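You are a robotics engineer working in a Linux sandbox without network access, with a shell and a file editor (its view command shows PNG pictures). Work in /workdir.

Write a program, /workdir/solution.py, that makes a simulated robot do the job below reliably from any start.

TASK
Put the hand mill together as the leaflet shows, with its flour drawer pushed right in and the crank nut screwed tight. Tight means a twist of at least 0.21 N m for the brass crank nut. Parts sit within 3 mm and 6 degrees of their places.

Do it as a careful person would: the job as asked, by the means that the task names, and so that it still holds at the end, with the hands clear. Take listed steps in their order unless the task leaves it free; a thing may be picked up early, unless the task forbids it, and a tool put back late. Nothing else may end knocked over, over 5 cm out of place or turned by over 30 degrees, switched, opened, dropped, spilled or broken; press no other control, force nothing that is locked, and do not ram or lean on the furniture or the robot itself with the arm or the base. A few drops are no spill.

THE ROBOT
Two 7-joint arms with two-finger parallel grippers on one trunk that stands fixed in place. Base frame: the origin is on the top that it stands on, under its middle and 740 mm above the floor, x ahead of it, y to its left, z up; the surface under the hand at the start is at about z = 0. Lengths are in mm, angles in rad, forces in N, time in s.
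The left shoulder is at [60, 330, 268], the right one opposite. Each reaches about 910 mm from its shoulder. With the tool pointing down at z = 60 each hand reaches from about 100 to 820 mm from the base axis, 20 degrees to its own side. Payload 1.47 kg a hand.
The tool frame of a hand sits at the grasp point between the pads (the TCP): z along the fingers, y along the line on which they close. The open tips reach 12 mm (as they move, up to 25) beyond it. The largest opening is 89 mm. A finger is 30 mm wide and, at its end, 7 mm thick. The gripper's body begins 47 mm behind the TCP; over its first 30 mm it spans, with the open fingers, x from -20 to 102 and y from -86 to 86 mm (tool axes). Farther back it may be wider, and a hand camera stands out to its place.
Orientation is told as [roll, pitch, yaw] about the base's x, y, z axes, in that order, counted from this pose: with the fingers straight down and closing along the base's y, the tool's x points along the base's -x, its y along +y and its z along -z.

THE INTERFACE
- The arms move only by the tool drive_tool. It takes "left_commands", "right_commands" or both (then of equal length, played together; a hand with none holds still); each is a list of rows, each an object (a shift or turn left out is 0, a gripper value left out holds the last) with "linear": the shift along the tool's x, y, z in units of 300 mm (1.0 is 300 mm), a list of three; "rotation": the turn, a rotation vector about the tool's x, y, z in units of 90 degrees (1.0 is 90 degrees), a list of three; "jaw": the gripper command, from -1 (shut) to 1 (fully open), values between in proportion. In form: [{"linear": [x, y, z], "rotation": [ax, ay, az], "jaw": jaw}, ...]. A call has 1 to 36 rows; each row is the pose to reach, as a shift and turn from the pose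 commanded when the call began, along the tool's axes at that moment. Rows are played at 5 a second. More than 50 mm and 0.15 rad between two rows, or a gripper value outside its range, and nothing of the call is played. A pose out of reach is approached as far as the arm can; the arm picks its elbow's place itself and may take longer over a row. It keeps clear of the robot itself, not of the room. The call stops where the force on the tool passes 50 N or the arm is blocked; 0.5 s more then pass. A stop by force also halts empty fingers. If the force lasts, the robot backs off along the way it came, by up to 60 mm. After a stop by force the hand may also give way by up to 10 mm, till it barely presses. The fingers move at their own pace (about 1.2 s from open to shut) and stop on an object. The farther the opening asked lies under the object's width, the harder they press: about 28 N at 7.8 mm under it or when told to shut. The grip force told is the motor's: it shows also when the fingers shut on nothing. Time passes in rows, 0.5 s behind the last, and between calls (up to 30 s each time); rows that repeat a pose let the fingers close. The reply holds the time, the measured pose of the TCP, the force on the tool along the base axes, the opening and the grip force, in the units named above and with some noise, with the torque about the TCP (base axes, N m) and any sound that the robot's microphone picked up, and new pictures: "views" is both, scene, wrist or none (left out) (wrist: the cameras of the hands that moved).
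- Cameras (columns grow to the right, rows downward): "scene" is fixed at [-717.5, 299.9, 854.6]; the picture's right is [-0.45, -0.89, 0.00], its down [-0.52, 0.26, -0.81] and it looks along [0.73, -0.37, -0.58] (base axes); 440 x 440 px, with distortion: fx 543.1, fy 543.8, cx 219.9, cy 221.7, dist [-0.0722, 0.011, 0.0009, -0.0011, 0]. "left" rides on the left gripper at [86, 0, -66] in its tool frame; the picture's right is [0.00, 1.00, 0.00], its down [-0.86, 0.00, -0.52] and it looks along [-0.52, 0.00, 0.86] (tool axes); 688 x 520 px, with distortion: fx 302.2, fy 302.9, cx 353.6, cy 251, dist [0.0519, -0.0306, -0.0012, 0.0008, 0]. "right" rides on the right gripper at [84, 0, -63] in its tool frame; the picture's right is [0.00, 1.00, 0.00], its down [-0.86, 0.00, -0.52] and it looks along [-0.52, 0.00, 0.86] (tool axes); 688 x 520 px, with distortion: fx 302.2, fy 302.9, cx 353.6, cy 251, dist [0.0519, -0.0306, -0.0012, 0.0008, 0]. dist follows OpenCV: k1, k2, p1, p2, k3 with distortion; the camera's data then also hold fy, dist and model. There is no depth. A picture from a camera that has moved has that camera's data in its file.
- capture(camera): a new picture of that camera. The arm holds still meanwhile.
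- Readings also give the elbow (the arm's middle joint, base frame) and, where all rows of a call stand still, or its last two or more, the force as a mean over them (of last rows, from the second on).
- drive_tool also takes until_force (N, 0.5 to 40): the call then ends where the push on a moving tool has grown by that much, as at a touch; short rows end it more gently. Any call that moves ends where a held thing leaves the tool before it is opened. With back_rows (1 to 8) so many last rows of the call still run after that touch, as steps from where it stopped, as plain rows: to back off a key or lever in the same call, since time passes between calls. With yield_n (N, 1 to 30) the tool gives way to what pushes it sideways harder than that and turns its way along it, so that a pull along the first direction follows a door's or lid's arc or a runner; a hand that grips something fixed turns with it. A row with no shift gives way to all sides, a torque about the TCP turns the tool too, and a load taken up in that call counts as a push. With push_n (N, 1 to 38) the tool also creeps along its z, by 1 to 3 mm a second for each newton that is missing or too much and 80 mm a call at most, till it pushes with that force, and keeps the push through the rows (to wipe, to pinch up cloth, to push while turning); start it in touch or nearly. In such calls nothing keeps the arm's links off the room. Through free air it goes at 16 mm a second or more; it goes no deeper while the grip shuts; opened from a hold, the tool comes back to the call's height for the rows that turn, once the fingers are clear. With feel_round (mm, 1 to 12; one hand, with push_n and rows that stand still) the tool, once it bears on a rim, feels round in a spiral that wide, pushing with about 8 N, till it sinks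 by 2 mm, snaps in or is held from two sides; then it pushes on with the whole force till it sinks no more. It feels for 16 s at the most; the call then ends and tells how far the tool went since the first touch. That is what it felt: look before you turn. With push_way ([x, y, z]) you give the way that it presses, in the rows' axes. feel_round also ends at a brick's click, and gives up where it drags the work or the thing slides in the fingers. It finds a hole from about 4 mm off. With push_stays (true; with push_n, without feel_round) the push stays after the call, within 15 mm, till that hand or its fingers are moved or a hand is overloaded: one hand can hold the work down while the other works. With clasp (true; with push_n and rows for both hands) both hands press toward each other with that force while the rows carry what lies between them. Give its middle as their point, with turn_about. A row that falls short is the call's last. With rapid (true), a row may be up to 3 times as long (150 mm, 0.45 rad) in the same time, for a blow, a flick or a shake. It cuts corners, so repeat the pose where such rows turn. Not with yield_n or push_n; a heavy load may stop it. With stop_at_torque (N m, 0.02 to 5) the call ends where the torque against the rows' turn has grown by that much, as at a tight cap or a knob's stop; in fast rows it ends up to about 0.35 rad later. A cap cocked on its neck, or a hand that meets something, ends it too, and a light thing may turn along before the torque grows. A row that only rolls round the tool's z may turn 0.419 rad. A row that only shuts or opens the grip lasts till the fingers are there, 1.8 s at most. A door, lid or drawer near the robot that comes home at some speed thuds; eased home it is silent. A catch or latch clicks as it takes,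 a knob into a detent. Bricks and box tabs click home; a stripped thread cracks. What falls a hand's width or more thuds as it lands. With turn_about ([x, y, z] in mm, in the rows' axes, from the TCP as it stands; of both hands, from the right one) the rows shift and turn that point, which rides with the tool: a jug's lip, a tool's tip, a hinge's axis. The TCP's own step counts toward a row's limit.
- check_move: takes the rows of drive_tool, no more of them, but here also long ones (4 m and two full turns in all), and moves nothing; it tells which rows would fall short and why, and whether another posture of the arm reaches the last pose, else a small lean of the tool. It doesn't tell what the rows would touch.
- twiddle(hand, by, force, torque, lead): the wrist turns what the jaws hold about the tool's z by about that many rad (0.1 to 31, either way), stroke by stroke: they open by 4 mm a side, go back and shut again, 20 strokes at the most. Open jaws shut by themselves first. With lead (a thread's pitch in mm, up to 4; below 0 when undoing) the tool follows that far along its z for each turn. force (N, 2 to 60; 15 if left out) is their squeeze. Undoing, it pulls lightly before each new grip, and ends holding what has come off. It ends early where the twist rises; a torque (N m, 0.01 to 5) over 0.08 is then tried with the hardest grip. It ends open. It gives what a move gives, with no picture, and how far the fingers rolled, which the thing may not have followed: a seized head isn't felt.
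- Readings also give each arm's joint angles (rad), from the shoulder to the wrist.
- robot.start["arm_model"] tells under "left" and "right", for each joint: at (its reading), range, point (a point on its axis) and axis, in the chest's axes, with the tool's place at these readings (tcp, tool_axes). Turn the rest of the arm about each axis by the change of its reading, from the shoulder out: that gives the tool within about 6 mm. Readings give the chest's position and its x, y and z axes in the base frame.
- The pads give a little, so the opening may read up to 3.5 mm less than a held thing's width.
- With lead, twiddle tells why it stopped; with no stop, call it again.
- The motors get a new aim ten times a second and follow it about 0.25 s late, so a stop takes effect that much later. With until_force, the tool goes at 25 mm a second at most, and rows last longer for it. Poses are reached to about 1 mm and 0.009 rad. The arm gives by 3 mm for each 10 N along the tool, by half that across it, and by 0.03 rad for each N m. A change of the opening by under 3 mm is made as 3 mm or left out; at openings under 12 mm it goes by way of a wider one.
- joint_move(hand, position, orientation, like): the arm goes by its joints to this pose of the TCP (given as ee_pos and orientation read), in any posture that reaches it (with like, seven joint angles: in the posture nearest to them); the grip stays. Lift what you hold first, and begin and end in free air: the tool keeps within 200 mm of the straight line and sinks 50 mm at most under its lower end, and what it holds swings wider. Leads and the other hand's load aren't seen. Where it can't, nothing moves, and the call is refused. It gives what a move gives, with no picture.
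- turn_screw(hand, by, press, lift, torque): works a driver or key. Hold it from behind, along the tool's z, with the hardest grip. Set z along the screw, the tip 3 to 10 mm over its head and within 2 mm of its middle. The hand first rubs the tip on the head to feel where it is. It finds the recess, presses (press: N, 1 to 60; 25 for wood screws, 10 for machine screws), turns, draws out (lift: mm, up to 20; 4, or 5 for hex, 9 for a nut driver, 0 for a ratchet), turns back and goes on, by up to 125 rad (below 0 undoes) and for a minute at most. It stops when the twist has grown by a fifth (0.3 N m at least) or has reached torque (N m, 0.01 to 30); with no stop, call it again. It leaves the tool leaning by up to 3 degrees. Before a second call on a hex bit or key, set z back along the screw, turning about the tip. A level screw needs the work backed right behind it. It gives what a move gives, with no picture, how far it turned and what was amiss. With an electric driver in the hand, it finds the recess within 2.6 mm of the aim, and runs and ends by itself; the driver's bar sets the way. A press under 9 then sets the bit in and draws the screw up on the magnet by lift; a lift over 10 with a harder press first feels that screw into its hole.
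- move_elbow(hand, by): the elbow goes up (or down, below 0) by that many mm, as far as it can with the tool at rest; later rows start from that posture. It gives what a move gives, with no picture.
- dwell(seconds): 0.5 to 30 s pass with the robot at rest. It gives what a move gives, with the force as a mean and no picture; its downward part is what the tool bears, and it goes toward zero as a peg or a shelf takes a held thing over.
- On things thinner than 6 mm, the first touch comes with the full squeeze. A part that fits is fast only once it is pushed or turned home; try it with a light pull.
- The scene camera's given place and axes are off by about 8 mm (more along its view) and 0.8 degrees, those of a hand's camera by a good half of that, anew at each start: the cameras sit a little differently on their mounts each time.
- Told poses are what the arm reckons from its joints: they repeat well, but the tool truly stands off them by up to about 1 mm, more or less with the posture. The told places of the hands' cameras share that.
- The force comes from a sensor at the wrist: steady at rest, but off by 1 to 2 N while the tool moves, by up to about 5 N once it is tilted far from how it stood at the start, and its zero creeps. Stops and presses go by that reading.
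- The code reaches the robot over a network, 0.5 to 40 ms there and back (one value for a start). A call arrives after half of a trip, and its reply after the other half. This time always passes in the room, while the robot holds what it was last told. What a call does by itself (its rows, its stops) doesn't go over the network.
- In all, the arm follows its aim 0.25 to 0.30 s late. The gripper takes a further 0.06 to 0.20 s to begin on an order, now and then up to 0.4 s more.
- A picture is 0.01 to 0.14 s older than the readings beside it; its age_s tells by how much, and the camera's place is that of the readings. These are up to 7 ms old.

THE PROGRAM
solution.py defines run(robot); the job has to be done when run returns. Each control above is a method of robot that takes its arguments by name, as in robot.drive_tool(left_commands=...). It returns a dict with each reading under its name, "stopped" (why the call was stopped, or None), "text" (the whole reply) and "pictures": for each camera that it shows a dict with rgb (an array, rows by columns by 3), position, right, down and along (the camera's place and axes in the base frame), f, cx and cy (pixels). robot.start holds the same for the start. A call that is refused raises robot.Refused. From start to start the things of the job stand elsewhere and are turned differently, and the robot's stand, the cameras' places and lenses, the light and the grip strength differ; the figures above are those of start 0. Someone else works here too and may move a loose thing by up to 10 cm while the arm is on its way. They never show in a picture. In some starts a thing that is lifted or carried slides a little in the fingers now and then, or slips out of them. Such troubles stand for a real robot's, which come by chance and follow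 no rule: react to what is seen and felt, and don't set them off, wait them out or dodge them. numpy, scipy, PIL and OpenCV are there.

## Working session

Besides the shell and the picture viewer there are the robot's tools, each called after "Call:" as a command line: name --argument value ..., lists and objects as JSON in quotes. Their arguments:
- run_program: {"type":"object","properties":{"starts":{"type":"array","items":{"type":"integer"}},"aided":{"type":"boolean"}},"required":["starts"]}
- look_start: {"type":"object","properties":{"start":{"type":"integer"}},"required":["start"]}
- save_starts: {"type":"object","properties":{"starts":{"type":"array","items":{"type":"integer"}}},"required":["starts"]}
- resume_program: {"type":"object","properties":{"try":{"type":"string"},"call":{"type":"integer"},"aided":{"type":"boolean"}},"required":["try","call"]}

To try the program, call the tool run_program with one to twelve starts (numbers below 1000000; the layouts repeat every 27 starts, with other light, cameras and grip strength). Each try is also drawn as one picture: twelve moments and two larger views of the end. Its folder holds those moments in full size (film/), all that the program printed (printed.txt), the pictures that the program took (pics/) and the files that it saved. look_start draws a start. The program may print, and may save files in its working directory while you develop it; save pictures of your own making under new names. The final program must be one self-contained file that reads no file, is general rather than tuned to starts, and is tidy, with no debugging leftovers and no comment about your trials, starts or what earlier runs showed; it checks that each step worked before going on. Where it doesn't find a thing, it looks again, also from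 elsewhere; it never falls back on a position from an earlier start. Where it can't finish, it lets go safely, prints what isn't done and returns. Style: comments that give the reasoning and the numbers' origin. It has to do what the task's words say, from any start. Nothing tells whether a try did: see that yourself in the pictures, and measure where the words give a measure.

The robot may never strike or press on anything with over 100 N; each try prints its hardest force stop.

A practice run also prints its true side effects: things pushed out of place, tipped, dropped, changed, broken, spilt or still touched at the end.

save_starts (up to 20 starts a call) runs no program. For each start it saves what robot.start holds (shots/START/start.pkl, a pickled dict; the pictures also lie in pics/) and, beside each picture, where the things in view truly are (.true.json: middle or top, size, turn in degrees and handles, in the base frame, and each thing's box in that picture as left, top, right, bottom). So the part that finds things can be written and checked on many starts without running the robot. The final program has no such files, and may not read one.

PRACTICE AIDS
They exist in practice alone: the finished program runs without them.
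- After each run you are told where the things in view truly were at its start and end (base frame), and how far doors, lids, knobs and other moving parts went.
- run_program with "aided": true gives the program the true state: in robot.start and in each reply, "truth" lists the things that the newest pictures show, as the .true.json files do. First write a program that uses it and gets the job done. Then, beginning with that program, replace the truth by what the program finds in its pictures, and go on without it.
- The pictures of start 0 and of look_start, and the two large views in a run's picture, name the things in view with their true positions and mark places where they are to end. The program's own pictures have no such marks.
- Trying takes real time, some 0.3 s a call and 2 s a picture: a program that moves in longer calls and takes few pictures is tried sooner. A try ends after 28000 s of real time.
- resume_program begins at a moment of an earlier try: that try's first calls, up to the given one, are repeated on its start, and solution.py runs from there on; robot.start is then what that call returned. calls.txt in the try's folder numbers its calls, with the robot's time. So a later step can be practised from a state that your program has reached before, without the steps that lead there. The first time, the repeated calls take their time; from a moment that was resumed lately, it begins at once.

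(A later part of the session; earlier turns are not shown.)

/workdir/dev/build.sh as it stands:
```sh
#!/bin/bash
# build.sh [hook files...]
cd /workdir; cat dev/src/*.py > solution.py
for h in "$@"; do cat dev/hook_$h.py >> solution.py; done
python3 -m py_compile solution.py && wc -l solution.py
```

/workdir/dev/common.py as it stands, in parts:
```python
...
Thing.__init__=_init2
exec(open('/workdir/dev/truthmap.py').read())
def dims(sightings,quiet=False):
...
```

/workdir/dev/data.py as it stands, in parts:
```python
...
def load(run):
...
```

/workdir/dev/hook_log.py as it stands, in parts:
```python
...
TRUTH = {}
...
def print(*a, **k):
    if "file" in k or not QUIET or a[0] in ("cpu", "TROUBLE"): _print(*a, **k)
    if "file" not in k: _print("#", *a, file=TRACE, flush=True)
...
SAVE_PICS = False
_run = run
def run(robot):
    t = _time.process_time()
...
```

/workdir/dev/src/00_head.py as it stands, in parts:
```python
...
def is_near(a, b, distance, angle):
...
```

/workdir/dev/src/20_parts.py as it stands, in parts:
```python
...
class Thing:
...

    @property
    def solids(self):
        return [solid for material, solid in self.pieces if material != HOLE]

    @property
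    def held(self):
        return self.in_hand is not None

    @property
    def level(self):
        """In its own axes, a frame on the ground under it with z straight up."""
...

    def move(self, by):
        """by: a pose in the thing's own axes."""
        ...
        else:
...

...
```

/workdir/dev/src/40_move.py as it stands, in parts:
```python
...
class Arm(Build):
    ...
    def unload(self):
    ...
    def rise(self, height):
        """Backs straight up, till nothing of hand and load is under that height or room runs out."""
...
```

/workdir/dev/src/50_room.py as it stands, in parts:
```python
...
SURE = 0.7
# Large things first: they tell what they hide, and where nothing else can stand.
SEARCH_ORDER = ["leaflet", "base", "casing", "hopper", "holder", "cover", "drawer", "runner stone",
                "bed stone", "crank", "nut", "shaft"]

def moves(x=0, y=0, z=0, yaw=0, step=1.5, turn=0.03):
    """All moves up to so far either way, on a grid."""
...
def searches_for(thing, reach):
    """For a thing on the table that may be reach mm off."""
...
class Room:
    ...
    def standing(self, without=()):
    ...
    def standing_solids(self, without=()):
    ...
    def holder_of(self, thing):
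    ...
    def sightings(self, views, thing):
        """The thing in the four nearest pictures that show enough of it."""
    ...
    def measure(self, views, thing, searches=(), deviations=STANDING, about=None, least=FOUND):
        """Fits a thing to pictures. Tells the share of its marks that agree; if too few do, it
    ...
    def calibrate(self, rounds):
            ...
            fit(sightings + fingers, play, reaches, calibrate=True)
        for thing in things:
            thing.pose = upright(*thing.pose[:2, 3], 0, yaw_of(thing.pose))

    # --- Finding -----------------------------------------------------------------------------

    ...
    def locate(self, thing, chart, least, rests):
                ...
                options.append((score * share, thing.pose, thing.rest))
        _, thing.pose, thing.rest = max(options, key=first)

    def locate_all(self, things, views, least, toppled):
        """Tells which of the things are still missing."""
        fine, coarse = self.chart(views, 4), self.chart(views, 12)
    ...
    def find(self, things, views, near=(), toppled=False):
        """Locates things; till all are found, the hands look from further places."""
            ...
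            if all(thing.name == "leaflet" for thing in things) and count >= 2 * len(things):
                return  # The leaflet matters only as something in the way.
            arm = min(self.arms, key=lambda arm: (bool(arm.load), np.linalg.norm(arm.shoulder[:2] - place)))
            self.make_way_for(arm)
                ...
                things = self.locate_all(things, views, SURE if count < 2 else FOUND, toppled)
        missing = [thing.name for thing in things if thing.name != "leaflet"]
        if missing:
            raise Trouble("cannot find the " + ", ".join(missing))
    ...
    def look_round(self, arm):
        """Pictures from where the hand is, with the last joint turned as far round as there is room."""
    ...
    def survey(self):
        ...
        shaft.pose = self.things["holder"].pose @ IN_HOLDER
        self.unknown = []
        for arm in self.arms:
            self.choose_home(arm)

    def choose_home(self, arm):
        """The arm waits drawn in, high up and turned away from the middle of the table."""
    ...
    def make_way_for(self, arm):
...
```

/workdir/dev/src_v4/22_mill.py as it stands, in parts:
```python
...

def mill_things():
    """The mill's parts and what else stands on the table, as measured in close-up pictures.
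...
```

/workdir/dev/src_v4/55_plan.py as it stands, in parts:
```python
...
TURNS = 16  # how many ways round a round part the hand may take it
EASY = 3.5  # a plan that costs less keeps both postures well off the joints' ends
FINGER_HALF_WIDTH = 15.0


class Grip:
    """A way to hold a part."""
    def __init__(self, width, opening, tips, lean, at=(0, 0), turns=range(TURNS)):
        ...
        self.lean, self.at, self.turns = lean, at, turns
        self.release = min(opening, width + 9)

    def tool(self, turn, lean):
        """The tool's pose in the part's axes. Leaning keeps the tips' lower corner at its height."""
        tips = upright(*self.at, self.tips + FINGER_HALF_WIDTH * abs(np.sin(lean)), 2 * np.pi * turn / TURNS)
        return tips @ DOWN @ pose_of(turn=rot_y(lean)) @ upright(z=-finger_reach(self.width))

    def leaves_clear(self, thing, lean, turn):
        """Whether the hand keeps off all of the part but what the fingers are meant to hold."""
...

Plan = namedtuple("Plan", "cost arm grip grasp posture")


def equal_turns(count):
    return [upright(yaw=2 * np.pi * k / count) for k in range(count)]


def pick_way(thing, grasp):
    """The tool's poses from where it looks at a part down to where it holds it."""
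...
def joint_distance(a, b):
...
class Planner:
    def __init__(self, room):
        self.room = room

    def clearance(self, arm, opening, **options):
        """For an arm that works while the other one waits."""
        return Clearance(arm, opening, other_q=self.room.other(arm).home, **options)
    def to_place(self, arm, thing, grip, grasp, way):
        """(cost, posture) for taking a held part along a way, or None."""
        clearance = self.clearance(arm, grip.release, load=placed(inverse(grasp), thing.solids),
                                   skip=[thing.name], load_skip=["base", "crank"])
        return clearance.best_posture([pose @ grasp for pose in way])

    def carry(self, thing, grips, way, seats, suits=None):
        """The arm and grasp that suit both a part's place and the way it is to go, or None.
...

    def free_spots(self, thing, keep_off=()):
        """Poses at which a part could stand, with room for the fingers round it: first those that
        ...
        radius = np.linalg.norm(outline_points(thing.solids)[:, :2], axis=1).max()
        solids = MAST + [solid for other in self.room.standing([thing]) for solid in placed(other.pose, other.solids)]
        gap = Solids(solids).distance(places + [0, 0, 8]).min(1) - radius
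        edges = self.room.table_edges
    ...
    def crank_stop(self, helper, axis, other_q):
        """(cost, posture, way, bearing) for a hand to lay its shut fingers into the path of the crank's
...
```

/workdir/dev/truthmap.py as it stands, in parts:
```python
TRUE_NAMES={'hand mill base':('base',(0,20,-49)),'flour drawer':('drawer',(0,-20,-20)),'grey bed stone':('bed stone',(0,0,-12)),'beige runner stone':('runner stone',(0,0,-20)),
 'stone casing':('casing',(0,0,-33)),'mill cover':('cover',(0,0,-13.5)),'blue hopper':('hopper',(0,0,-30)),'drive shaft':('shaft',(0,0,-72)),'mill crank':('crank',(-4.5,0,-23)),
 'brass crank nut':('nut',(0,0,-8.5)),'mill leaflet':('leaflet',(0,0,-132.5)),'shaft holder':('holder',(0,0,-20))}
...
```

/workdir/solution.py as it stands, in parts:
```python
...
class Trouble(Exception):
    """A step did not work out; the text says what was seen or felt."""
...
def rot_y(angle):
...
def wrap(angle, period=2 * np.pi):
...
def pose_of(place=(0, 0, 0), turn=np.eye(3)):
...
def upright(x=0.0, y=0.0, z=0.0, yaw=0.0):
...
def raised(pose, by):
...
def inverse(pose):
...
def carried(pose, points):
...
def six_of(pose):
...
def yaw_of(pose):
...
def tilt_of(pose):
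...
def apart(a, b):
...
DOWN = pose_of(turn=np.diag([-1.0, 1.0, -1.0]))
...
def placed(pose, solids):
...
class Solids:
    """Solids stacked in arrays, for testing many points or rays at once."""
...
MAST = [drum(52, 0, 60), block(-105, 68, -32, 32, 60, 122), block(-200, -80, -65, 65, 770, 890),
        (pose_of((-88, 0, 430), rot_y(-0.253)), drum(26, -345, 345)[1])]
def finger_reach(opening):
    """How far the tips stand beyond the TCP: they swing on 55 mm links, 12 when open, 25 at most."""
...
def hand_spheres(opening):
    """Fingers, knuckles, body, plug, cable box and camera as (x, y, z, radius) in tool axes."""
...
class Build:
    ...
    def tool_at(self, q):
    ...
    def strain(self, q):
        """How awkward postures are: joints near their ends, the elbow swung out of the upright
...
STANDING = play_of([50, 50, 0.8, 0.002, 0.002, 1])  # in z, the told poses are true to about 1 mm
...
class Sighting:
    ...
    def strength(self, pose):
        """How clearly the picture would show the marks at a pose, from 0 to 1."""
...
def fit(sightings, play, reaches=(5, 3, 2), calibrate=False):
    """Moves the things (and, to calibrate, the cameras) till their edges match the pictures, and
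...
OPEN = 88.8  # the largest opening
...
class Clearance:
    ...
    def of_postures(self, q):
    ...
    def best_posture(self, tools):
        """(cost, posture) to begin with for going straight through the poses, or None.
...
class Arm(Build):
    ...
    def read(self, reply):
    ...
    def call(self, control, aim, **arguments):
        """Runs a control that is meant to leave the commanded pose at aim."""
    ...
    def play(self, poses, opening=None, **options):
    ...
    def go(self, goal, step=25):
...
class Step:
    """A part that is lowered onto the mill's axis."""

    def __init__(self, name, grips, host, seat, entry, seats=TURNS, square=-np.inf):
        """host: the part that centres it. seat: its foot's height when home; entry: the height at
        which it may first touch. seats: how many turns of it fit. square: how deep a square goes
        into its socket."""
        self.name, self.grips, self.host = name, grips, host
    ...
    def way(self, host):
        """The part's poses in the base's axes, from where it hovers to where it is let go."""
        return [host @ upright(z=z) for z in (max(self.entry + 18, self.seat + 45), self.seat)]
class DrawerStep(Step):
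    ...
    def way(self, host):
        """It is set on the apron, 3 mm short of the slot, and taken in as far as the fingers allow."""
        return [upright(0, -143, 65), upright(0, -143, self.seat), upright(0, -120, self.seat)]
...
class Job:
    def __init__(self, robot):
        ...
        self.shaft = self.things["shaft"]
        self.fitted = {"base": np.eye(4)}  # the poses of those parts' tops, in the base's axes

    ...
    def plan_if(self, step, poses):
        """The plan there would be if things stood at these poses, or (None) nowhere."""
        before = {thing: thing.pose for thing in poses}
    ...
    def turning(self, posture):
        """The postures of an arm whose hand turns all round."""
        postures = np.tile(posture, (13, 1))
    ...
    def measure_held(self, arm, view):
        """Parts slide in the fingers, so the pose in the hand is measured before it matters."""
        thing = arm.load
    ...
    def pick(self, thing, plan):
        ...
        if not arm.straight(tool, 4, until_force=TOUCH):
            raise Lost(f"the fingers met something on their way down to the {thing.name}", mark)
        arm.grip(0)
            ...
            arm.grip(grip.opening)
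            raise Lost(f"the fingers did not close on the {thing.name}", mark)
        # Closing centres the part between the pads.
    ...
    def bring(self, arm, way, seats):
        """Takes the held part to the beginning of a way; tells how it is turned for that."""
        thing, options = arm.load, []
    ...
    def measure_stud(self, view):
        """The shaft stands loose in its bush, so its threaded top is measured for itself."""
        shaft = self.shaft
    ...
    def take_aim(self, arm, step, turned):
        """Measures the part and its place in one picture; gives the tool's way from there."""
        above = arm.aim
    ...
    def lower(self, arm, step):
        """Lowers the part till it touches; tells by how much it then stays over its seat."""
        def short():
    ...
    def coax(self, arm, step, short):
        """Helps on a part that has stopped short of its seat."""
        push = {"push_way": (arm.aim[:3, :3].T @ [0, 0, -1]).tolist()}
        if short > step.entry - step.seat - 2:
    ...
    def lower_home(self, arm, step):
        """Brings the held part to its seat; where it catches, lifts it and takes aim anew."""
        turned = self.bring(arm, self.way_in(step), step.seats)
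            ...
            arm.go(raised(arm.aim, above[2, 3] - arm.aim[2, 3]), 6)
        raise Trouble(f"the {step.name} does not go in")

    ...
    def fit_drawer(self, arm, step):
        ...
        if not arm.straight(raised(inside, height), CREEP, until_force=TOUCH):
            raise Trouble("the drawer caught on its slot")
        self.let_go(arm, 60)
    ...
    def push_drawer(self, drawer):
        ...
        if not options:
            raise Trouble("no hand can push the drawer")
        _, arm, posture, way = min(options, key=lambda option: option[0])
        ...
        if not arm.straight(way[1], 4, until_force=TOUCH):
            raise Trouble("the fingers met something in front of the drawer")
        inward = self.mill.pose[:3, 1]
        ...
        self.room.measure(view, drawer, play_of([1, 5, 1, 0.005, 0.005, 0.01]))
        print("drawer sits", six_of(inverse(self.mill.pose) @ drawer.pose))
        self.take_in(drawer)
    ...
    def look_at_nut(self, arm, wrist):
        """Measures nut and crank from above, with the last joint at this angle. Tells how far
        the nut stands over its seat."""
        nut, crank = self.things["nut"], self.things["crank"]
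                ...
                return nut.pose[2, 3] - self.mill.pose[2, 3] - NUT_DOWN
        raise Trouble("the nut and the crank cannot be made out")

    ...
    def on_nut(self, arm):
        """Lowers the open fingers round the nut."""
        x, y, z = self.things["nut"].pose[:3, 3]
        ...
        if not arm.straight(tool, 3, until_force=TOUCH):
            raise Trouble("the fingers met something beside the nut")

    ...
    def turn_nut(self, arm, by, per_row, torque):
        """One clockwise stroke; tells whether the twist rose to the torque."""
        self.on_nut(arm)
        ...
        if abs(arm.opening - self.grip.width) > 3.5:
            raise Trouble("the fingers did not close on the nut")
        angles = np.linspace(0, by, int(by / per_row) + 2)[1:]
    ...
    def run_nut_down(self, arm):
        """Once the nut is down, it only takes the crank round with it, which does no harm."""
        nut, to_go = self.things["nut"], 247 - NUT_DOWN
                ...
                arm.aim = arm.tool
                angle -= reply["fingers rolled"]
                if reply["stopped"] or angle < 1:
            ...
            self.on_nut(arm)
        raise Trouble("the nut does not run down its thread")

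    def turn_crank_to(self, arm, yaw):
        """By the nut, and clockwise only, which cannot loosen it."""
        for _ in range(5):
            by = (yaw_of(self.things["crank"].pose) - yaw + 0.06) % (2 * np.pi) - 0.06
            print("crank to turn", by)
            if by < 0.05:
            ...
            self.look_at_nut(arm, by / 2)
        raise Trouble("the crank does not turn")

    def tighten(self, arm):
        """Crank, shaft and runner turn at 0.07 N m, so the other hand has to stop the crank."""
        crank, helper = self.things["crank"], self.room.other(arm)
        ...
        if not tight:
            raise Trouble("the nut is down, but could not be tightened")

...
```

```bash
cd /workdir; python3 - <<'E'
def sub(p,a,b):
    p='dev/src/'+p; s=open(p).read(); assert s.count(a)==1,(p,a,s.count(a)); open(p,'w').write(s.replace(a,b))
sub('50_room.py','''        self.unknown = []
        for arm in self.arms:
            self.choose_home(arm)
''','''        self.unknown = []
''')
sub('50_room.py','''        for thing in things:
            thing.pose = upright(*thing.pose[:2, 3], 0, yaw_of(thing.pose))
''','''        for thing in things:
            thing.settle()
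''')
sub('50_room.py','''        _, thing.pose, thing.rest = max(options, key=first)
''','''        _, thing.pose, thing.rest = max(options, key=first)
        if thing.pose is not None:
            thing.settle()
''')
sub('50_room.py','''        for thing in things:
            thing.pose = None
        things = self.locate_all(things, views, SURE, toppled)
''','''        before = {thing: (thing.pose, thing.rest) for thing in things}
        for thing in things:
            thing.pose = None
        things = self.locate_all(things, views, SURE, toppled)
''')
sub('50_room.py','''                return  # The leaflet matters only as something in the way.
''','''                break  # The leaflet matters only as something in the way.
''')
sub('50_room.py','''        missing = [thing.name for thing in things if thing.name != "leaflet"]
''','''        for thing in things:
            thing.pose, thing.rest = before[thing]  # The arms still keep clear of where it was last seen.
        missing = [thing.name for thing in things if thing.name != "leaflet"]
''')
sub('20_parts.py','''    def move(self, by):''','''    @property
    def on_table(self):
        return (self.pose @ self.level)[2, 3] < 4

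    def settle(self):
        """On the table, its height and tilt are known better than pictures tell them."""
        ground = self.pose @ self.level
        self.pose = upright(*ground[:2, 3], 0, yaw_of(ground)) @ inverse(self.level)

    def move(self, by):''')
sub('22_mill.py','''def mill_things():''','''IN_HOLDER = upright(z=8)  # the shaft's pose in its holder


def mill_things():''')
sub('55_plan.py','''        self.release = min(opening, width + 9)
''','''        self.release = min(opening, width + 9)
        self.level = np.eye(4)  # the frame in which all this counts, in the part's axes
''')
sub('55_plan.py','''        return tips @ DOWN''','''        return self.level @ tips @ DOWN''')
sub('55_plan.py','''Plan = namedtuple("Plan", "cost arm grip grasp posture")


def equal_turns(count):
    return [upright(yaw=2 * np.pi * k / count) for k in range(count)]
''','''class Rest:
    """A way in which a part may lie once it has toppled."""

    def __init__(self, pose, grips):
        self.pose, self.grips = pose, grips
        for grip in grips:
            grip.level = inverse(pose)


RESTS = {}

Plan = namedtuple("Plan", "cost arm grip grasp posture")


def equal_turns(count, level=np.eye(4)):
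    return [level @ upright(yaw=2 * np.pi * k / count) @ inverse(level) for k in range(count)]


def way_down(spot):
    return [raised(spot, 45), spot]
''')
sub('55_plan.py','''        self.room = room

    def clearance''','''        self.room = room
        self.failed = []  # tool poses of grasps that came to nothing

    def clearance''')
sub('55_plan.py','''load_skip=["base", "crank"])''','''load_skip=["base", "crank", "holder"][:2 + (thing.name == "shaft")])''')
s=open('dev/src/55_plan.py').read()
a=s.index('    def carry('); b=s.index('    def free_spots')
s=s[:a]+'''    def carry(self, thing, grips, way, turns, suits=None):
        """The arm and grasp that suit both a part's place and the way it is to go, or None.

        turns: those of the part that are equally good there. suits: a further test of the arm and
        its posture there. The hand leans only as far as it has to.
        """
        best = None
        for lean in np.arange(0, 1.1, 0.2):
            for arm, grip, signed in product(self.room.arms, grips, {lean, -lean}):
                if lean < grip.lean + 0.01:
                    plans = self.with_grip(arm, thing, grip, signed, way, turns, suits)
                    best = min(plans + [best] * bool(best), default=None, key=first)
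            if best and best.cost < EASY:
                break
        return best

    def with_grip(self, arm, thing, grip, lean, way, turns, suits):
        clearance = self.clearance(arm, grip.opening, skip=[thing.name])
        plans, places = [], {}
        for turn in grip.turns:
            grasp = grip.tool(turn, lean)
            pick = grip.leaves_clear(thing, lean, turn) and clearance.best_posture(pick_way(thing, grasp))
            failures = sum(is_near(thing.pose @ grasp, tool, 15, 0.5) for tool in self.failed)
            for k, turned in enumerate(turns if pick else []):
                # With an upright round part, only the hand's own turn matters.
                key = (turn, k) if thing.symmetry == 1 or thing.rest else (turn + k * TURNS // len(turns)) % TURNS
                if key not in places:
                    place = self.to_place(arm, thing, grip, grasp, [pose @ turned for pose in way])
                    places[key] = place if place and (not suits or suits(arm, place[1])) else None
                if places[key]:
                    cost = pick[0] + places[key][0] + 0.5 * joint_distance(pick[1], places[key][1])
                    plans.append(Plan(cost + 1.5 * abs(lean) + 2 * failures, arm, grip, grasp, pick[1]))
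        return plans

'''+s[b:]
s=s.replace('''        solids = MAST + [solid for other in self.room.standing([thing]) for solid in placed(other.pose, other.solids)]
        gap = Solids(solids).distance''','''        gap = Solids(MAST + self.room.standing_solids([thing])).distance''')
open('dev/src/55_plan.py','w').write(s)
E
cat > dev/src/60_job.py <<'E'


# ---------------------------------------------------------------------------------------------
# The job
# ---------------------------------------------------------------------------------------------
TOUCH = 5.0  # N: well over the sensor's error in motion, well under the 14 N at which parts slide
CREEP = 1.2  # mm a row; a stop then comes 1.5 mm late, which is 5 N more
SEATED = 3.0  # a part that catches on a rim stays 7 mm high at least
PITCH = 1.25  # of the nut's thread
NUT_DOWN = 239.5  # the height of its foot on the crank's hub
# Between the pads a part may slide and nod, but hardly move across them or turn otherwise.
IN_FINGERS = [2.5, 0.3, 5.0, 0.004, 0.06, 0.015]
PERCHED = [3, 3, 3, 0.05, 0.05, 0.05]  # for a part that rests on the mill, but is not home


class Step:
    """A part that is lowered onto the mill's axis."""

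    def __init__(self, name, grips, host, seat, entry, seats=TURNS, square=-np.inf):
        """host: the part that centres it. seat: its foot's height when home; entry: the height at
        which it may first touch. seats: how many turns of it fit. square: how deep a square goes
        into its socket."""
        self.name, self.grips, self.host = name, grips, host
        self.seat, self.entry, self.turns, self.square = seat, entry, equal_turns(seats), square

    def way(self, host):
        """The part's poses in the base's axes, from where it hovers to where it is let go."""
        return [host @ upright(z=z) for z in (max(self.entry + 18, self.seat + 45), self.seat)]

    def is_on(self, pose):
        """Whether the part, at this pose in the base's axes, is on its seat. The crank rocks on its
        square by 5 degrees till the nut is down; the nut is on anywhere along its thread."""
        low = NUT_DOWN if self.name == "nut" else self.seat
        return (np.hypot(*pose[:2, 3]) < 6 and low - 4.5 < pose[2, 3] < self.seat + 4.5
                and pose[2, 2] > np.cos(0.15))


class DrawerStep(Step):
    HOME = upright(0, -70.2, 15)

    def way(self, host):
        """It is set on the apron, 3 mm short of the slot, and taken in as far as the fingers allow."""
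        return [upright(0, -143, 65), upright(0, -143, self.seat), upright(0, -120, self.seat)]

    def is_on(self, pose):
        return is_near(pose, upright(0, np.clip(pose[1, 3], -134, -70), self.seat), 4.5, 0.1)


STEPS = [
    DrawerStep("drawer", [Grip(56, 70, 8, 0.4, (0, y), SIDES) for y in (19, 29)], "base", 15, 15, 1),
    Step("bed stone", [Grip(58, 74, 10, 0.4)], "base", 62, 98, 4, 22),
    Step("runner stone", [Grip(58, 74, 3, 0.6)], "base", 86, 98),
    Step("casing", [Grip(84, OPEN, 32, 0.4)], "base", 62, 126),
    Step("cover", [Grip(54, 70, 16, 0.2)], "casing", 121, 128),
    Step("hopper", [Grip(22.4, 32, 38, 0.4)], "cover", 134, 148),
    Step("shaft", [Grip(14.2, 34, 100, 0.6)], "runner stone", 110, 194, 4, 16),
    Step("crank", [Grip(25, 40, 1.5, 0.2, turns=ENDS)], "shaft", 228, 254, 4, 11),
    Step("nut", [Grip(29.5, 44, 3, 0.0)], "shaft", 247, 254)]
ON_NUT = STEPS[-1].grips[0]

# Further grips, good enough for moving a part on the table.
SPARE_GRIPS = {
    "drawer": [Grip(4, 26, 10, 0.4, (x, 36), SIDES) for x in (26, -26)] + [Grip(4, 26, 10, 0.4, (0, 68), ENDS)],
    "cover": [Grip(84, OPEN, 2, 0.6)],
    "nut": [Grip(29.5, 44, 2, 0.6)]}


def turning(posture):
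    """The postures of an arm whose hand turns all round."""
    postures = np.tile(posture, (13, 1))
    postures[:, 6] = np.linspace(-3, 3, 13)
    return postures


def turns_on_table(thing):
    return equal_turns(1 if thing.symmetry == 1 else TURNS)


class Job:
    def __init__(self, robot):
        self.room = Room(robot)
        self.planner = Planner(self.room)
        self.things = self.room.things
        self.mill = self.things["base"]  # it takes in each part that is home
        self.shaft = self.things["shaft"]
        self.fitted = {"base": np.eye(4)}  # the poses of those parts' tops, in the base's axes
        self.over_nut = None  # the posture from which the nut is worked

    # --- Planning ----------------------------------------------------------------------------

    def way_in(self, step):
        """The host tells where the mill's axis lies for a part, and how its square is turned."""
        top = self.fitted[step.host]
        return [self.mill.pose @ pose for pose in step.way(upright(*top[:2, 3], 0, yaw_of(top)))]

    def plan(self, step):
        thing = self.things[step.name]
        suits = self.can_screw if step.name == "nut" else None
        return self.planner.carry(thing, (thing.rest or step).grips, self.way_in(step), step.turns, suits)

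    def plan_move(self, step, spot):
        thing = self.things[step.name]
        grips = thing.rest.grips if thing.rest else step.grips + SPARE_GRIPS.get(step.name, [])
        return self.planner.carry(thing, grips, way_down(spot), turns_on_table(thing))

    def plan_if(self, step, poses):
        """The plan there would be if things stood at these poses, or (None) nowhere."""
        before = {thing: thing.pose for thing in poses}
        for thing, pose in poses.items():
            thing.pose = pose
        plan = self.plan(step)
        for thing, pose in before.items():
            thing.pose = pose
        return plan

    def prepare(self, step, now):
        """Where the step has no easy plan now: (part, plan, spot) for moving one part on the table
        so that it gets one, or None. That part is a neighbour in the way, or the step's own."""
        thing = self.things[step.name]
        limit = now.cost - 1.5 if now else np.inf
        ends = [thing.pose[:3, 3], self.way_in(step)[1][:3, 3]]
        near = [each for each in STEPS[STEPS.index(step) + 1:] if each.name != "shaft"
                and cdist([self.things[each.name].pose[:3, 3]], ends).min() < 170]
        gone = {self.things[each.name]: None for each in near}

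        def helps(poses):
            plan = self.plan_if(step, poses)
            return plan and plan.cost < limit

        if near and helps(gone):
            # Those that may stay are put back one by one; one of the rest is moved.
            for each in near:
                other = self.things[each.name]
                if helps({key: None for key in gone if key is not other}):
                    del gone[other]
                    continue
                for spot in self.planner.free_spots(other, ends):
                    plan = self.plan_move(each, spot)
                    if plan:
                        return other, plan, spot
        for spot in self.planner.free_spots(thing, ends[1:] * (step.name == "drawer")) * (step.name != "shaft"):
            plan = helps({thing: spot}) and self.plan_move(step, spot)
            if plan:
                return thing, plan, spot
        return None

    def can_screw(self, arm, posture):
        options = arm.postures(raised(arm.tool_at(posture), -50))
        clearance = self.planner.clearance(arm, 40, skip=["nut", "crank"])
        return len(options) and clearance.of_postures(turning(options[cdist([posture], options).argmin()])).min() > 0

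    # --- Taking and putting down -------------------------------------------------------------

    def measure_held(self, arm, view):
        """Parts slide in the fingers, so the pose in the hand is measured before it matters."""
        thing = arm.load
        pads = inverse(thing.in_hand) @ upright(z=finger_reach(arm.hold.width) - 6)
        slides = np.array([pose_of(-slide * thing.in_hand[:3, 2] * [1, 0, 1]) for slide in np.arange(-5, 20, 0.5)])
        if thing is self.shaft:
            # It shows only its top, which tells nothing about a nod.
            self.room.measure([view], thing, [slides], [0.5, 0.3, 5, 0.003, 0.003, 0.003], pads)
        elif not self.room.measure([view], thing, [slides], IN_FINGERS, pads):
            shifts = product(range(-12, 13, 2), range(-6, 21, 2), np.arange(-0.4, 0.41, 0.08))
            wide = np.array([pose_of((x, 0, z), rot_y(nod)) for x, z, nod in shifts])
            self.room.measure([view], thing, [wide], IN_FINGERS, pads, SURE)

    def measure_standing(self, views, thing):
        """Measures a thing where it is taken to be, or tells that it is not there."""
        searches = searches_for(thing, 8)
        if not self.room.measure(views, thing, searches, STANDING if thing.on_table else PERCHED):
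            raise Trouble(f"the {thing.name} is not where it was", thing)

    def is_in_holder(self, thing):
        return thing is self.shaft and is_near(thing.pose, self.things["holder"].pose @ IN_HOLDER, 5, np.inf)

    def measure_loose(self, view, thing):
        if self.is_in_holder(thing):
            # The shaft is a poor mark for the camera, but its holder is a good one.
            holder = self.things["holder"]
            own = inverse(holder.pose) @ thing.pose
            self.measure_standing([view], holder)
            holder.settle()
            thing.pose = holder.pose @ own
            if not self.room.measure([view], thing, [moves(3, 3, step=1)], [2, 2, 0.3, 1e-4, 1e-4, 1e-4]):
                raise Trouble("the shaft is not in its holder", thing)
            thing.pose = holder.pose @ own
        else:
            self.measure_standing([view], thing)
            if thing.on_table:
                thing.settle()

    def pick(self, thing, plan):
        """Tells whether the part was taken; it is left if it stands otherwise than was planned for."""
        arm, grip, planned = plan.arm, plan.grip, thing.pose
        arm.hold = grip
        self.planner.failed.append(planned @ plan.grasp)
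        self.room.make_way_for(arm)
        arm.grip(grip.opening)
        arm.travel(plan.posture)
        self.measure_loose(arm.look(), thing)
        if not is_near(thing.pose, planned, 8, 0.15):
            self.planner.failed.pop()
            return False
        above, tool = pick_way(thing, plan.grasp)
        arm.go(above)
        if not arm.straight(tool, 4, until_force=TOUCH):
            raise Trouble(f"the fingers met something on their way down to the {thing.name}", thing)
        arm.grip(0)
        if abs(arm.opening - grip.width) > 3.5:
            arm.grip(grip.opening)
            raise Trouble(f"the fingers did not close on the {thing.name}", thing)
        # Closing centres the part between the pads.
        off = (inverse(arm.tool) @ tool)[:3, 3] * [1, 0, 1]
        thing.in_hand, thing.rest, arm.load = pose_of(off) @ inverse(plan.grasp), None, thing
        arm.go(above, 8)
        self.measure_held(arm, arm.look())
        return True

    def bring(self, arm, way, turns):
        """Takes the held part to the beginning of a way; tells how it is turned for that."""
        thing, options = arm.load, []
        for turned in turns:
            plan = self.planner.to_place(arm, thing, arm.hold, inverse(thing.in_hand), [pose @ turned for pose in way])
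            if plan:
                options.append((plan[0] + 0.5 * joint_distance(arm.q, plan[1]), plan[1], turned))
        for _, posture, turned in sorted(options, key=first):
            if (thing.name != "nut" or way[0][2, 3] < 100 or self.can_screw(arm, posture)) and arm.try_travel(posture):
                return turned
        return None

    def let_go(self, arm, rise):
        arm.unload()
        arm.grip(arm.hold.release)
        arm.go(raised(arm.aim, rise), 12)

    def put_down(self, arm, spots):
        """Stands the held part on the first of the spots that it can be brought to."""
        thing = arm.load
        for spot in spots:
            turned = self.bring(arm, way_down(spot), turns_on_table(thing))
            if turned is None:
                continue
            self.measure_held(arm, arm.look())
            tool = spot @ turned @ inverse(thing.in_hand)
            arm.go(raised(tool, 45))
            if arm.straight(raised(tool, 10), 4, until_force=TOUCH):
                arm.straight(raised(tool, -6), CREEP, until_force=TOUCH)
                self.let_go(arm, 45)
                thing.settle()
                return
            arm.go(raised(tool, 45), 8)
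        raise Trouble(f"there is no place to put the {thing.name} down")

    # --- Fitting -----------------------------------------------------------------------------

    def take_in(self, thing):
        self.fitted[thing.name] = inverse(self.mill.pose) @ thing.pose @ upright(z=thing.height)
        self.mill.take_in(self.things.pop(thing.name))

    def measure_mill(self, view):
        self.measure_standing([view], self.mill)

    def measure_stud(self, view):
        """The shaft stands loose in its bush, so its threaded top is measured for itself."""
        shaft = self.shaft
        shaft.pose = self.mill.pose @ self.fitted["shaft"] @ upright(z=-shaft.height)
        if not self.room.measure([view], shaft, [moves(4, 4, step=1)], [3, 3, 0.3, 1e-4, 1e-4, 1e-4]):
            return False
        self.fitted["shaft"] = inverse(self.mill.pose) @ shaft.pose @ upright(z=shaft.height)
        return True

    def bring_to_mill(self, arm, step):
        turned = self.bring(arm, self.way_in(step), step.turns)
        if turned is None:
            raise Trouble(f"there is no free way for the {step.name}")
        return turned

    def take_aim(self, arm, step, turned):
        """Measures the part and its place in one picture; gives the tool's way from there."""
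        above = arm.aim
        for aside in (25, -25, 35) if step.name == "crank" else (0, 20, -20):
            # The crank's own bar hides the shaft from a camera straight over it.
            if aside:
                arm.go(above @ upright(y=aside))
            view = arm.look()
            self.measure_held(arm, view)
            self.measure_mill(view)
            if step.host != "shaft" or self.measure_stud(view):
                break
        return [pose @ turned @ inverse(arm.load.in_hand) for pose in self.way_in(step)]

    def lower(self, arm, step):
        """Lowers the part till it touches; tells by how much it then stays over its seat."""
        def short():
            return (arm.tool @ arm.load.in_hand)[2, 3] - self.mill.pose[2, 3] - step.seat

        arm.straight(raised(arm.aim, -short() - 4), CREEP, until_force=TOUCH)
        self.measure_held(arm, arm.look())
        print(step.name, "short", round(short(), 1), arm.force)
        return short()

    def coax(self, arm, step, short):
        """Helps on a part that has stopped short of its seat."""
        push = {"push_way": (arm.aim[:3, :3].T @ [0, 0, -1]).tolist()}
        if short > step.entry - step.seat - 2:
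            # It stands on the rim.
            arm.play([arm.aim] * 4, push_n=9, feel_round=4, **push)
        elif abs(short - step.square) < 3:
            # Its square is turned off the socket.
            axis = upright(*(arm.aim @ arm.load.in_hand)[:3, 3])
            angles = 0.12 * np.sin(np.linspace(0, 2 * np.pi, 17)[1:])
            arm.play([axis @ upright(yaw=angle) @ inverse(axis) @ arm.aim for angle in angles], push_n=5, **push)
        else:
            # It rubs on one side of a close fit.
            arm.play([arm.aim] * 10, push_n=8, yield_n=2, **push)

    def lower_home(self, arm, step):
        """Brings the held part to its seat; where it catches, lifts it and takes aim anew."""
        turned = self.bring_to_mill(arm, step)
        for attempt in range(4):
            above, home = self.take_aim(arm, step, turned)
            arm.go(raised(home, step.entry - step.seat + 4), 8)
            # On the rim, a second look comes before feeling round.
            last, short = np.inf if attempt else step.entry - step.seat, self.lower(arm, step)
            while SEATED < short < last - 2:
                self.coax(arm, step, short)
                last, short = short, self.lower(arm, step)
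            if short <= SEATED:
                return
            arm.go(raised(arm.aim, above[2, 3] - arm.aim[2, 3]), 6)
        raise Trouble(f"the {step.name} does not go in")

    def fit_part(self, arm, step):
        thing = arm.load
        self.lower_home(arm, step)
        if step.name == "nut":
            arm.unload()
            self.spin_nut(arm, step.seat - NUT_DOWN)
            return
        self.let_go(arm, step.way(np.eye(4))[0][2, 3] - step.seat)
        view = arm.look()
        self.measure_mill(view)
        thing.pose = upright(*thing.pose[:2, 3], self.mill.pose[2, 3] + step.seat, yaw_of(thing.pose))
        rocks = 0.06 if step.name == "crank" else 1e-3
        deviations = [2, 2, 0.3 if thing is self.shaft else 3, rocks, rocks, 0.1]
        if not self.room.measure([view], thing, [moves(3, 3, step=1)], deviations):
            raise Trouble(f"the {step.name} is not seen on its seat", thing)
        print(step.name, "sits", six_of(inverse(self.mill.pose) @ thing.pose))

    def fit_drawer(self, arm, step):
        above, on_apron, inside = self.take_aim(arm, step, self.bring_to_mill(arm, step))
        arm.go(above)
        arm.go(raised(on_apron, 6), 8)
        arm.straight(raised(on_apron, -3), 0.8, until_force=3)
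        height = arm.tool[2, 3] + 0.7 - on_apron[2, 3]
        print("apron", height)
        arm.go(raised(on_apron, height))
        if not arm.straight(raised(inside, height), CREEP, until_force=TOUCH):
            arm.go(raised(on_apron, height), 4)
            raise Trouble("the drawer caught on its slot")
        self.let_go(arm, 60)

    def plan_push(self, drawer):
        """(arm, posture, way): the fingers' edges push on the drawer's front, to both sides of its knob."""
        start = (inverse(self.mill.pose) @ drawer.pose)[1, 3]
        options, spheres = [], hand_spheres(36)
        for arm, lean, turn in product(self.room.arms, (0, 0.2, -0.2, 0.4, -0.4), SIDES):
            tool = Grip(36, 36, 16, lean).tool(turn, lean)
            centres = carried(tool, spheres[:, :3])
            ahead = (centres[:, 1] + spheres[:, 3])[centres[:, 2] < 39].max() + 8
            way = [self.mill.pose @ upright(0, y - ahead, z) @ tool
                   for y, z in ((start - 5, 70), (start - 5, 15), (-72, 15))]
            plan = self.planner.clearance(arm, 36, skip=["drawer"]).best_posture(way)
            if plan:
                options.append((plan[0] + 3 * abs(lean) + 0.5 * joint_distance(arm.q, plan[1]), arm, plan[1], way))
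        if not options:
            raise Trouble("no hand can push the drawer")
        return min(options, key=first)[1:]

    def push_drawer(self, drawer):
        arm, posture, way = self.plan_push(drawer)
        self.room.make_way_for(arm)
        arm.grip(36)
        arm.travel(posture)
        before = self.mill.pose
        self.measure_mill(arm.look())
        way = [self.mill.pose @ inverse(before) @ pose for pose in way]
        arm.go(way[0])
        if not arm.straight(way[1], 4, until_force=TOUCH):
            raise Trouble("the fingers met something in front of the drawer", drawer)
        inward = self.mill.pose[:3, 1]
        arm.straight(pose_of(8 * inward) @ way[2], CREEP, until_force=TOUCH)
        print("pushed", (arm.tool - way[2])[:3, 3] @ inward)
        arm.go(pose_of(-6 * inward) @ arm.aim)
        arm.go(raised(arm.aim, 55))
        view = arm.look()
        self.measure_mill(view)
        drawer.pose = self.mill.pose @ DrawerStep.HOME
        if not self.room.measure([view], drawer, [moves(y=60, step=1)[:63]], [1, 5, 1, 0.005, 0.005, 0.01]):
            raise Trouble("the drawer is not seen in its slot", drawer)
        print("drawer sits", six_of(inverse(self.mill.pose) @ drawer.pose))
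        if (inverse(self.mill.pose @ DrawerStep.HOME) @ drawer.pose)[1, 3] < -2:
            raise Trouble("the drawer is not right in")

    # --- The nut -----------------------------------------------------------------------------

    def look_at_nut(self, arm, wrist):
        """Measures nut and crank from above, with the last joint at this angle. Tells how far
        the nut stands over its seat."""
        nut, crank = self.things["nut"], self.things["crank"]
        for other_angle in (0, 1.5, -1.5):
            arm.travel(np.r_[self.over_nut[:6], np.clip(wrist + other_angle, -2.9, 2.9)])
            view = arm.look()
            self.measure_mill(view)
            # The crank may have turned along to anywhere, so it hides nothing as yet.
            crank.pose, yaw = None, yaw_of(crank.pose)
            found = self.room.measure([view], nut, [moves(z=9, step=0.5)], [3, 3, 3, 0.01, 0.01, 1e-3])
            crank.pose = upright(*nut.pose[:2, 3], self.mill.pose[2, 3] + 228, yaw)
            if found and self.find_crank_turn(view):
                if other_angle:
                    arm.travel(np.r_[self.over_nut[:6], wrist])
                return nut.pose[2, 3] - self.mill.pose[2, 3] - NUT_DOWN
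        raise Trouble("the nut and the crank cannot be made out", nut)

    def find_crank_turn(self, view):
        crank = self.things["crank"]
        before, options = crank.pose, []
        for turned in equal_turns(12):
            crank.pose = before @ turned
            sighting, poses = self.room.sighting(view, crank), crank.pose @ moves(yaw=0.27, turn=0.0175)
            if len(sighting.edges):
                options += zip(sighting.strength(poses) / len(sighting.edges) ** 0.5, poses)
        crank.pose = max(options, key=first, default=(0, before))[1]
        return self.room.measure([view], crank, deviations=[1, 1, 1, 0.04, 0.04, 0.1])

    def on_nut(self, arm):
        """Lowers the open fingers round the nut."""
        x, y, z = self.things["nut"].pose[:3, 3]
        tool = upright(x, y, z, yaw_of(arm.aim @ DOWN)) @ ON_NUT.tool(0, 0)
        arm.go(raised(tool, 22), 10)
        if not arm.straight(tool, 3, until_force=TOUCH):
            raise Trouble("the fingers met something beside the nut")

    def off_nut(self, arm):
        arm.grip(ON_NUT.opening)
        arm.go(raised(arm.aim, 45), 12)

    def spin_nut(self, arm, to_go):
        """Once the nut is down, it only takes the crank round with it, which does no harm."""
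        angle = 2 * np.pi * (to_go / PITCH + 0.7)
        for _ in range(4):
            reply = arm.call("twiddle", arm.aim, hand=arm.name, by=min(angle, 31), torque=0.15, lead=PITCH)
            arm.aim = arm.tool
            angle -= reply["fingers rolled"]
            if reply["stopped"] or angle < 1:
                break
        self.things["nut"].pose = upright(*arm.tool[:2, 3], self.mill.pose[2, 3] + NUT_DOWN)
        self.off_nut(arm)

    def turn_nut(self, arm, by, per_row, torque):
        """One clockwise stroke; tells whether the twist rose to the torque."""
        self.on_nut(arm)
        arm.grip(0)
        if abs(arm.opening - ON_NUT.width) > 3.5:
            raise Trouble("the fingers did not close on the nut")
        angles = np.linspace(0, by, int(by / per_row) + 2)[1:]
        reply = arm.play([arm.aim @ upright(yaw=angle) for angle in angles], stop_at_torque=torque)
        self.off_nut(arm)
        return "torque" in (reply["stopped"] or "")

    def run_nut_down(self, arm):
        for _ in range(4):
            to_go = self.look_at_nut(arm, 0)
            print("to go", to_go)
            if to_go < 1.5:
                return
            self.on_nut(arm)
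            self.spin_nut(arm, to_go)
        raise Trouble("the nut does not run down its thread")

    def turn_crank_to(self, arm, yaw, within):
        """By the nut, and clockwise only, which cannot loosen it."""
        for _ in range(6):
            by = (yaw_of(self.things["crank"].pose) - yaw + within) % (2 * np.pi) - within
            print("crank to turn", by)
            if by < within:
                return
            by = min(by - 0.01, 3.3)
            self.look_at_nut(arm, -by / 2)
            self.turn_nut(arm, by, 0.12, 0.2)
            self.look_at_nut(arm, by / 2)
        raise Trouble("the crank does not turn")

    def tighten(self, arm, stop):
        """Crank, shaft and runner turn at 0.07 N m, so the other hand has to stop the crank."""
        helper = self.room.other(arm)
        _, posture, way, bearing = stop
        self.turn_crank_to(arm, bearing + 0.75, 0.2)
        helper.grip(0)
        helper.travel(posture)
        try:
            helper.go(way[1], 8)
            for torque in (0.3, 0.3, 0.3, 0.24, 0.24):
                # The stop pushes the crank sideways; the pads take that best when they face that way.
                facing = arm.q[6] + yaw_of(arm.tool @ DOWN) - bearing - 0.4
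                self.look_at_nut(arm, wrap(facing + 0.5, np.pi) - 0.5)
                if self.turn_nut(arm, 1.2, 0.035, torque):
                    return
            raise Trouble("the nut is down, but could not be tightened")
        finally:
            helper.go(way[0], 12)
            helper.travel(helper.home)
            self.room.last_arm = arm

    def plan_screwing(self):
        """(arm, its posture over the nut, the other hand's plan for stopping the crank)"""
        axis, options = upright(*self.things["crank"].pose[:3, 3]), []
        for arm in self.room.arms:
            x, y, _ = axis[:3, 3] - arm.shoulder
            tool = axis @ upright(z=57, yaw=np.arctan2(y, x) + np.pi) @ ON_NUT.tool(0, 0)
            postures = arm.postures(tool)
            cost = arm.strain(postures) + [0.5 * joint_distance(np.r_[arm.q[:6], q[6]], q) for q in postures]
            for k in np.argsort(cost)[:60:4]:
                stop = self.can_screw(arm, postures[k]) and self.planner.crank_stop(self.room.other(arm), axis, turning(postures[k]))
                if stop:
                    options.append((cost[k] + stop[0], arm, postures[k], stop))
                    break
        if not options:
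            raise Trouble("the hands cannot both get at the crank")
        return min(options, key=first)[1:]

    def finish_nut(self):
        arm, self.over_nut, stop = self.plan_screwing()
        self.room.make_way_for(arm)
        arm.hold = ON_NUT
        arm.grip(ON_NUT.opening)
        self.run_nut_down(arm)
        self.tighten(arm, stop)
        self.look_at_nut(arm, arm.q[6])
        self.turn_crank_to(arm, yaw_of(self.mill.pose), 0.05)

    # --- When things go wrong ----------------------------------------------------------------

    def find_perched(self, step, views):
        """Looks for a step's part on the mill and straight under where it was last known to be."""
        thing = self.things[step.name]
        last, options = thing.pose, [(0, None)]
        perches = [self.way_in(step)[-1], last] + [self.things["holder"].pose @ IN_HOLDER] * (thing is self.shaft)
        for perch in perches:
            for z in np.arange(perch[2, 3] - 10 if perch is last else perch[2, 3], max(last[2, 3], perch[2, 3]) + 10, 10):
                thing.rest, thing.pose = None, upright(*perch[:2, 3], z, yaw_of(last))
                searches = [moves(4, 4, 6, step=2)] + [moves(yaw=0.8)] * bool(thing.symmetry)
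                share = z > 5 and self.room.measure(views, thing, searches, PERCHED, least=0.6)
                options.append((share, thing.pose))
        share, pose = max(options, key=first)
        thing.pose = pose if share else last
        return share and not thing.on_table

    def recover(self, step, trouble):
        """Backs off, and finds out anew where everything near the hand is."""
        room, arm, lost = self.room, self.room.last_arm, trouble.lost
        if not arm.load and arm.hold:
            arm.grip(max(arm.opening, arm.hold.release))
        arm.rise(150)
        views = room.look_round(arm)
        near = [lost.pose[:2, 3]] if lost else []
        # What rests on the mill or in the holder goes where that goes.
        riders = [thing for thing in room.standing() if not thing.on_table]
        hosts = [self.things["holder"] if self.is_in_holder(thing) else self.mill for thing in riders]
        places = [inverse(host.pose) @ thing.pose for thing, host in zip(riders, hosts)]
        missing = [thing for thing in room.standing(riders)
                   if thing is lost or (apart(thing.pose, arm.tool) < 400 and room.sightings(views, thing)
                                        and not room.measure(views, thing, searches_for(thing, 8)))]
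        if lost in riders and not self.find_perched(step, views):
            missing.append(lost)
        room.find(missing, views, near, toppled=True)
        for thing, host, place in zip(riders, hosts, places):
            if thing is not lost:
                thing.pose = host.pose @ place
        if arm.load and lost is not self.mill and arm.load is not self.shaft:
            # Another grasp may do better.
            self.put_down(arm, self.planner.free_spots(arm.load))

    def give_up(self, left, trouble):
        print(f"Not done: {', '.join(step.name for step in left)} ({trouble}).")
        for arm in self.room.arms:
            try:
                if arm.load:
                    spots = self.planner.free_spots(arm.load)
                    self.put_down(arm, [self.things["holder"].pose @ IN_HOLDER] if arm.load is self.shaft else spots)
                arm.rise(150)
            except Trouble as further:
                print(f"Also, {further}.")

    # --- The whole ---------------------------------------------------------------------------

    def fetch(self, step):
        """Gets the step's part into a hand, or does something else that is needed for that."""
        thing = self.things[step.name]
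        for arm in self.room.arms:
            if arm.load:
                self.put_down(arm, self.planner.free_spots(arm.load))
        plan = self.plan(step)
        move = (not plan or plan.cost > 2 * EASY) and self.prepare(step, plan)
        print("plan", step.name, plan and (round(plan.cost, 1), plan.arm.name, round(tilt_of(plan.grasp), 2), plan.posture), move and move[0].name)
        if move:
            moved, plan, spot = move
            if self.pick(moved, plan):
                self.put_down(plan.arm, [spot] + self.planner.free_spots(moved))
        elif plan:
            self.pick(thing, plan)
        else:
            raise Trouble(f"no hand can get at the {step.name}")

    def advance(self, step):
        """Does what comes next for a step; tells whether the step is then done."""
        thing = self.things[step.name]
        if thing.held:
            (self.fit_drawer if step.name == "drawer" else self.fit_part)(self.room.holder_of(thing), step)
        elif not step.is_on(inverse(self.mill.pose) @ thing.pose):
            self.fetch(step)
        else:
            if step.name == "drawer":
                self.push_drawer(thing)
            elif step.name == "nut":
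                self.finish_nut()
            if step.name not in ("crank", "nut"):
                self.take_in(thing)
            return True
        return False

    def persist(self, step):
        """A step takes three rounds if all goes well."""
        last = Trouble("it came to no end")
        self.planner.failed.clear()
        for _ in range(20):
            try:
                if self.advance(step):
                    return
            except Trouble as trouble:
                print("TROUBLE", step.name, trouble)
                self.recover(step, last := trouble)
        raise last

    def run(self):
        left = list(STEPS)
        try:
            self.room.survey()
            while left:
                self.persist(left[0])
                left.pop(0)
        except Trouble as trouble:
            self.give_up(left, trouble)
        for arm in self.room.arms:
            arm.try_travel(arm.home)


def run(robot):
    Job(robot).run()
E
python3 - <<'E'
p='/workdir/dev/src/55_plan.py'; s=open(p).read()
s=s.replace("FINGER_HALF_WIDTH = 15.0\n","FINGER_HALF_WIDTH = 15.0\nSIDES, ENDS = (4, 12), (0, 8)  # turns that close the fingers along a part's x, and along its y\n")
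open(p,'w').write(s)
p='/workdir/dev/hook_log.py'; s=open(p).read()
s=s.replace('''a[0] in ("cpu", "TROUBLE")''','''a[0] in ("cpu", "TROUBLE") or str(a[0]).startswith(("Not done", "Also"))''')
s=s.replace('''_run = run
''','''_measure = Room.measure
def _measure2(self, views, thing, *a, **k):
    before = thing.pose, thing.in_hand
    share = _measure(self, views, thing, *a, **k)
    who = _sys._getframe(1).f_code.co_name
    if who not in ("locate", "find_perched"):
        d = six_of(thing.in_hand @ inverse(before[1]) if thing.held else inverse(before[0]) @ thing.pose)
        print("  m", who, thing.name, round(float(share), 2), d[:3].round(1), d[3:].round(2))
    return share
Room.measure = _measure2
def _truth_err(thing):
    t = [t for t in TRUTH.values() if TRUE_NAMES.get(t["name"], ("",))[0] == thing.name]
    if not t or thing.pose is None: return None
    c = carried(thing.pose, -np.array(TRUE_NAMES[t[0]["name"]][1], float))
    return (c - t[0]["centre"]).round(1), "tilt", round(np.degrees(np.arccos(np.clip(thing.pose[2, 2], -1, 1)))), t[0]["tilt"]
_find = Room.find
def _find2(self, things, *a, **k):
    try: return _find(self, things, *a, **k)
    finally:
        for th in things: print("  found", th.name, None if th.pose is None else th.pose[:3, 3].round(), _truth_err(th))
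Room.find = _find2
_recover = Job.recover
def _recover2(self, step, trouble):
    try: return _recover(self, step, trouble)
    finally:
        if trouble.lost: print("TROUBLE", "-> ", trouble.lost.name, None if trouble.lost.pose is None else trouble.lost.pose[:3, 3].round(), "err", _truth_err(trouble.lost), "call", self.room.robot.n)
Job.recover = _recover2
exec(TRUTHMAP)
_run = run
''').replace("exec(TRUTHMAP)\n",open('/workdir/dev/truthmap.py').read())
open(p,'w').write(s)
E
dev/build.sh log; python3 -m pyflakes solution.py 2>/dev/null | head
```

```text
2366 solution.py
```

```bash
cd /workdir; python3 - <<'E'
def sub(p,a,b):
    p='dev/src/'+p; s=open(p).read(); assert s.count(a)==1,(p,a,s.count(a)); open(p,'w').write(s.replace(a,b))
sub('60_job.py','''    def find_perched(self, step, views):
        """Looks for a step's part on the mill and straight under where it was last known to be."""
        thing = self.things[step.name]
        last, options = thing.pose, [(0, None)]
        perches = [self.way_in(step)[-1], last] + [self.things["holder"].pose @ IN_HOLDER] * (thing is self.shaft)
''','''    def find_perched(self, thing, step, views):
        """Looks for a part over its seat, and straight under where it was last known to be."""
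        last, options = thing.pose, [(0, None)]
        perches = [last] + [self.way_in(step)[-1]] * (thing.name == step.name)
        perches += [self.things["holder"].pose @ IN_HOLDER] * (thing is self.shaft)
''')
sub('60_job.py','self.find_perched(step, views)','self.find_perched(lost, step, views)')
E
dev/build.sh log
```

```text
2366 solution.py
```

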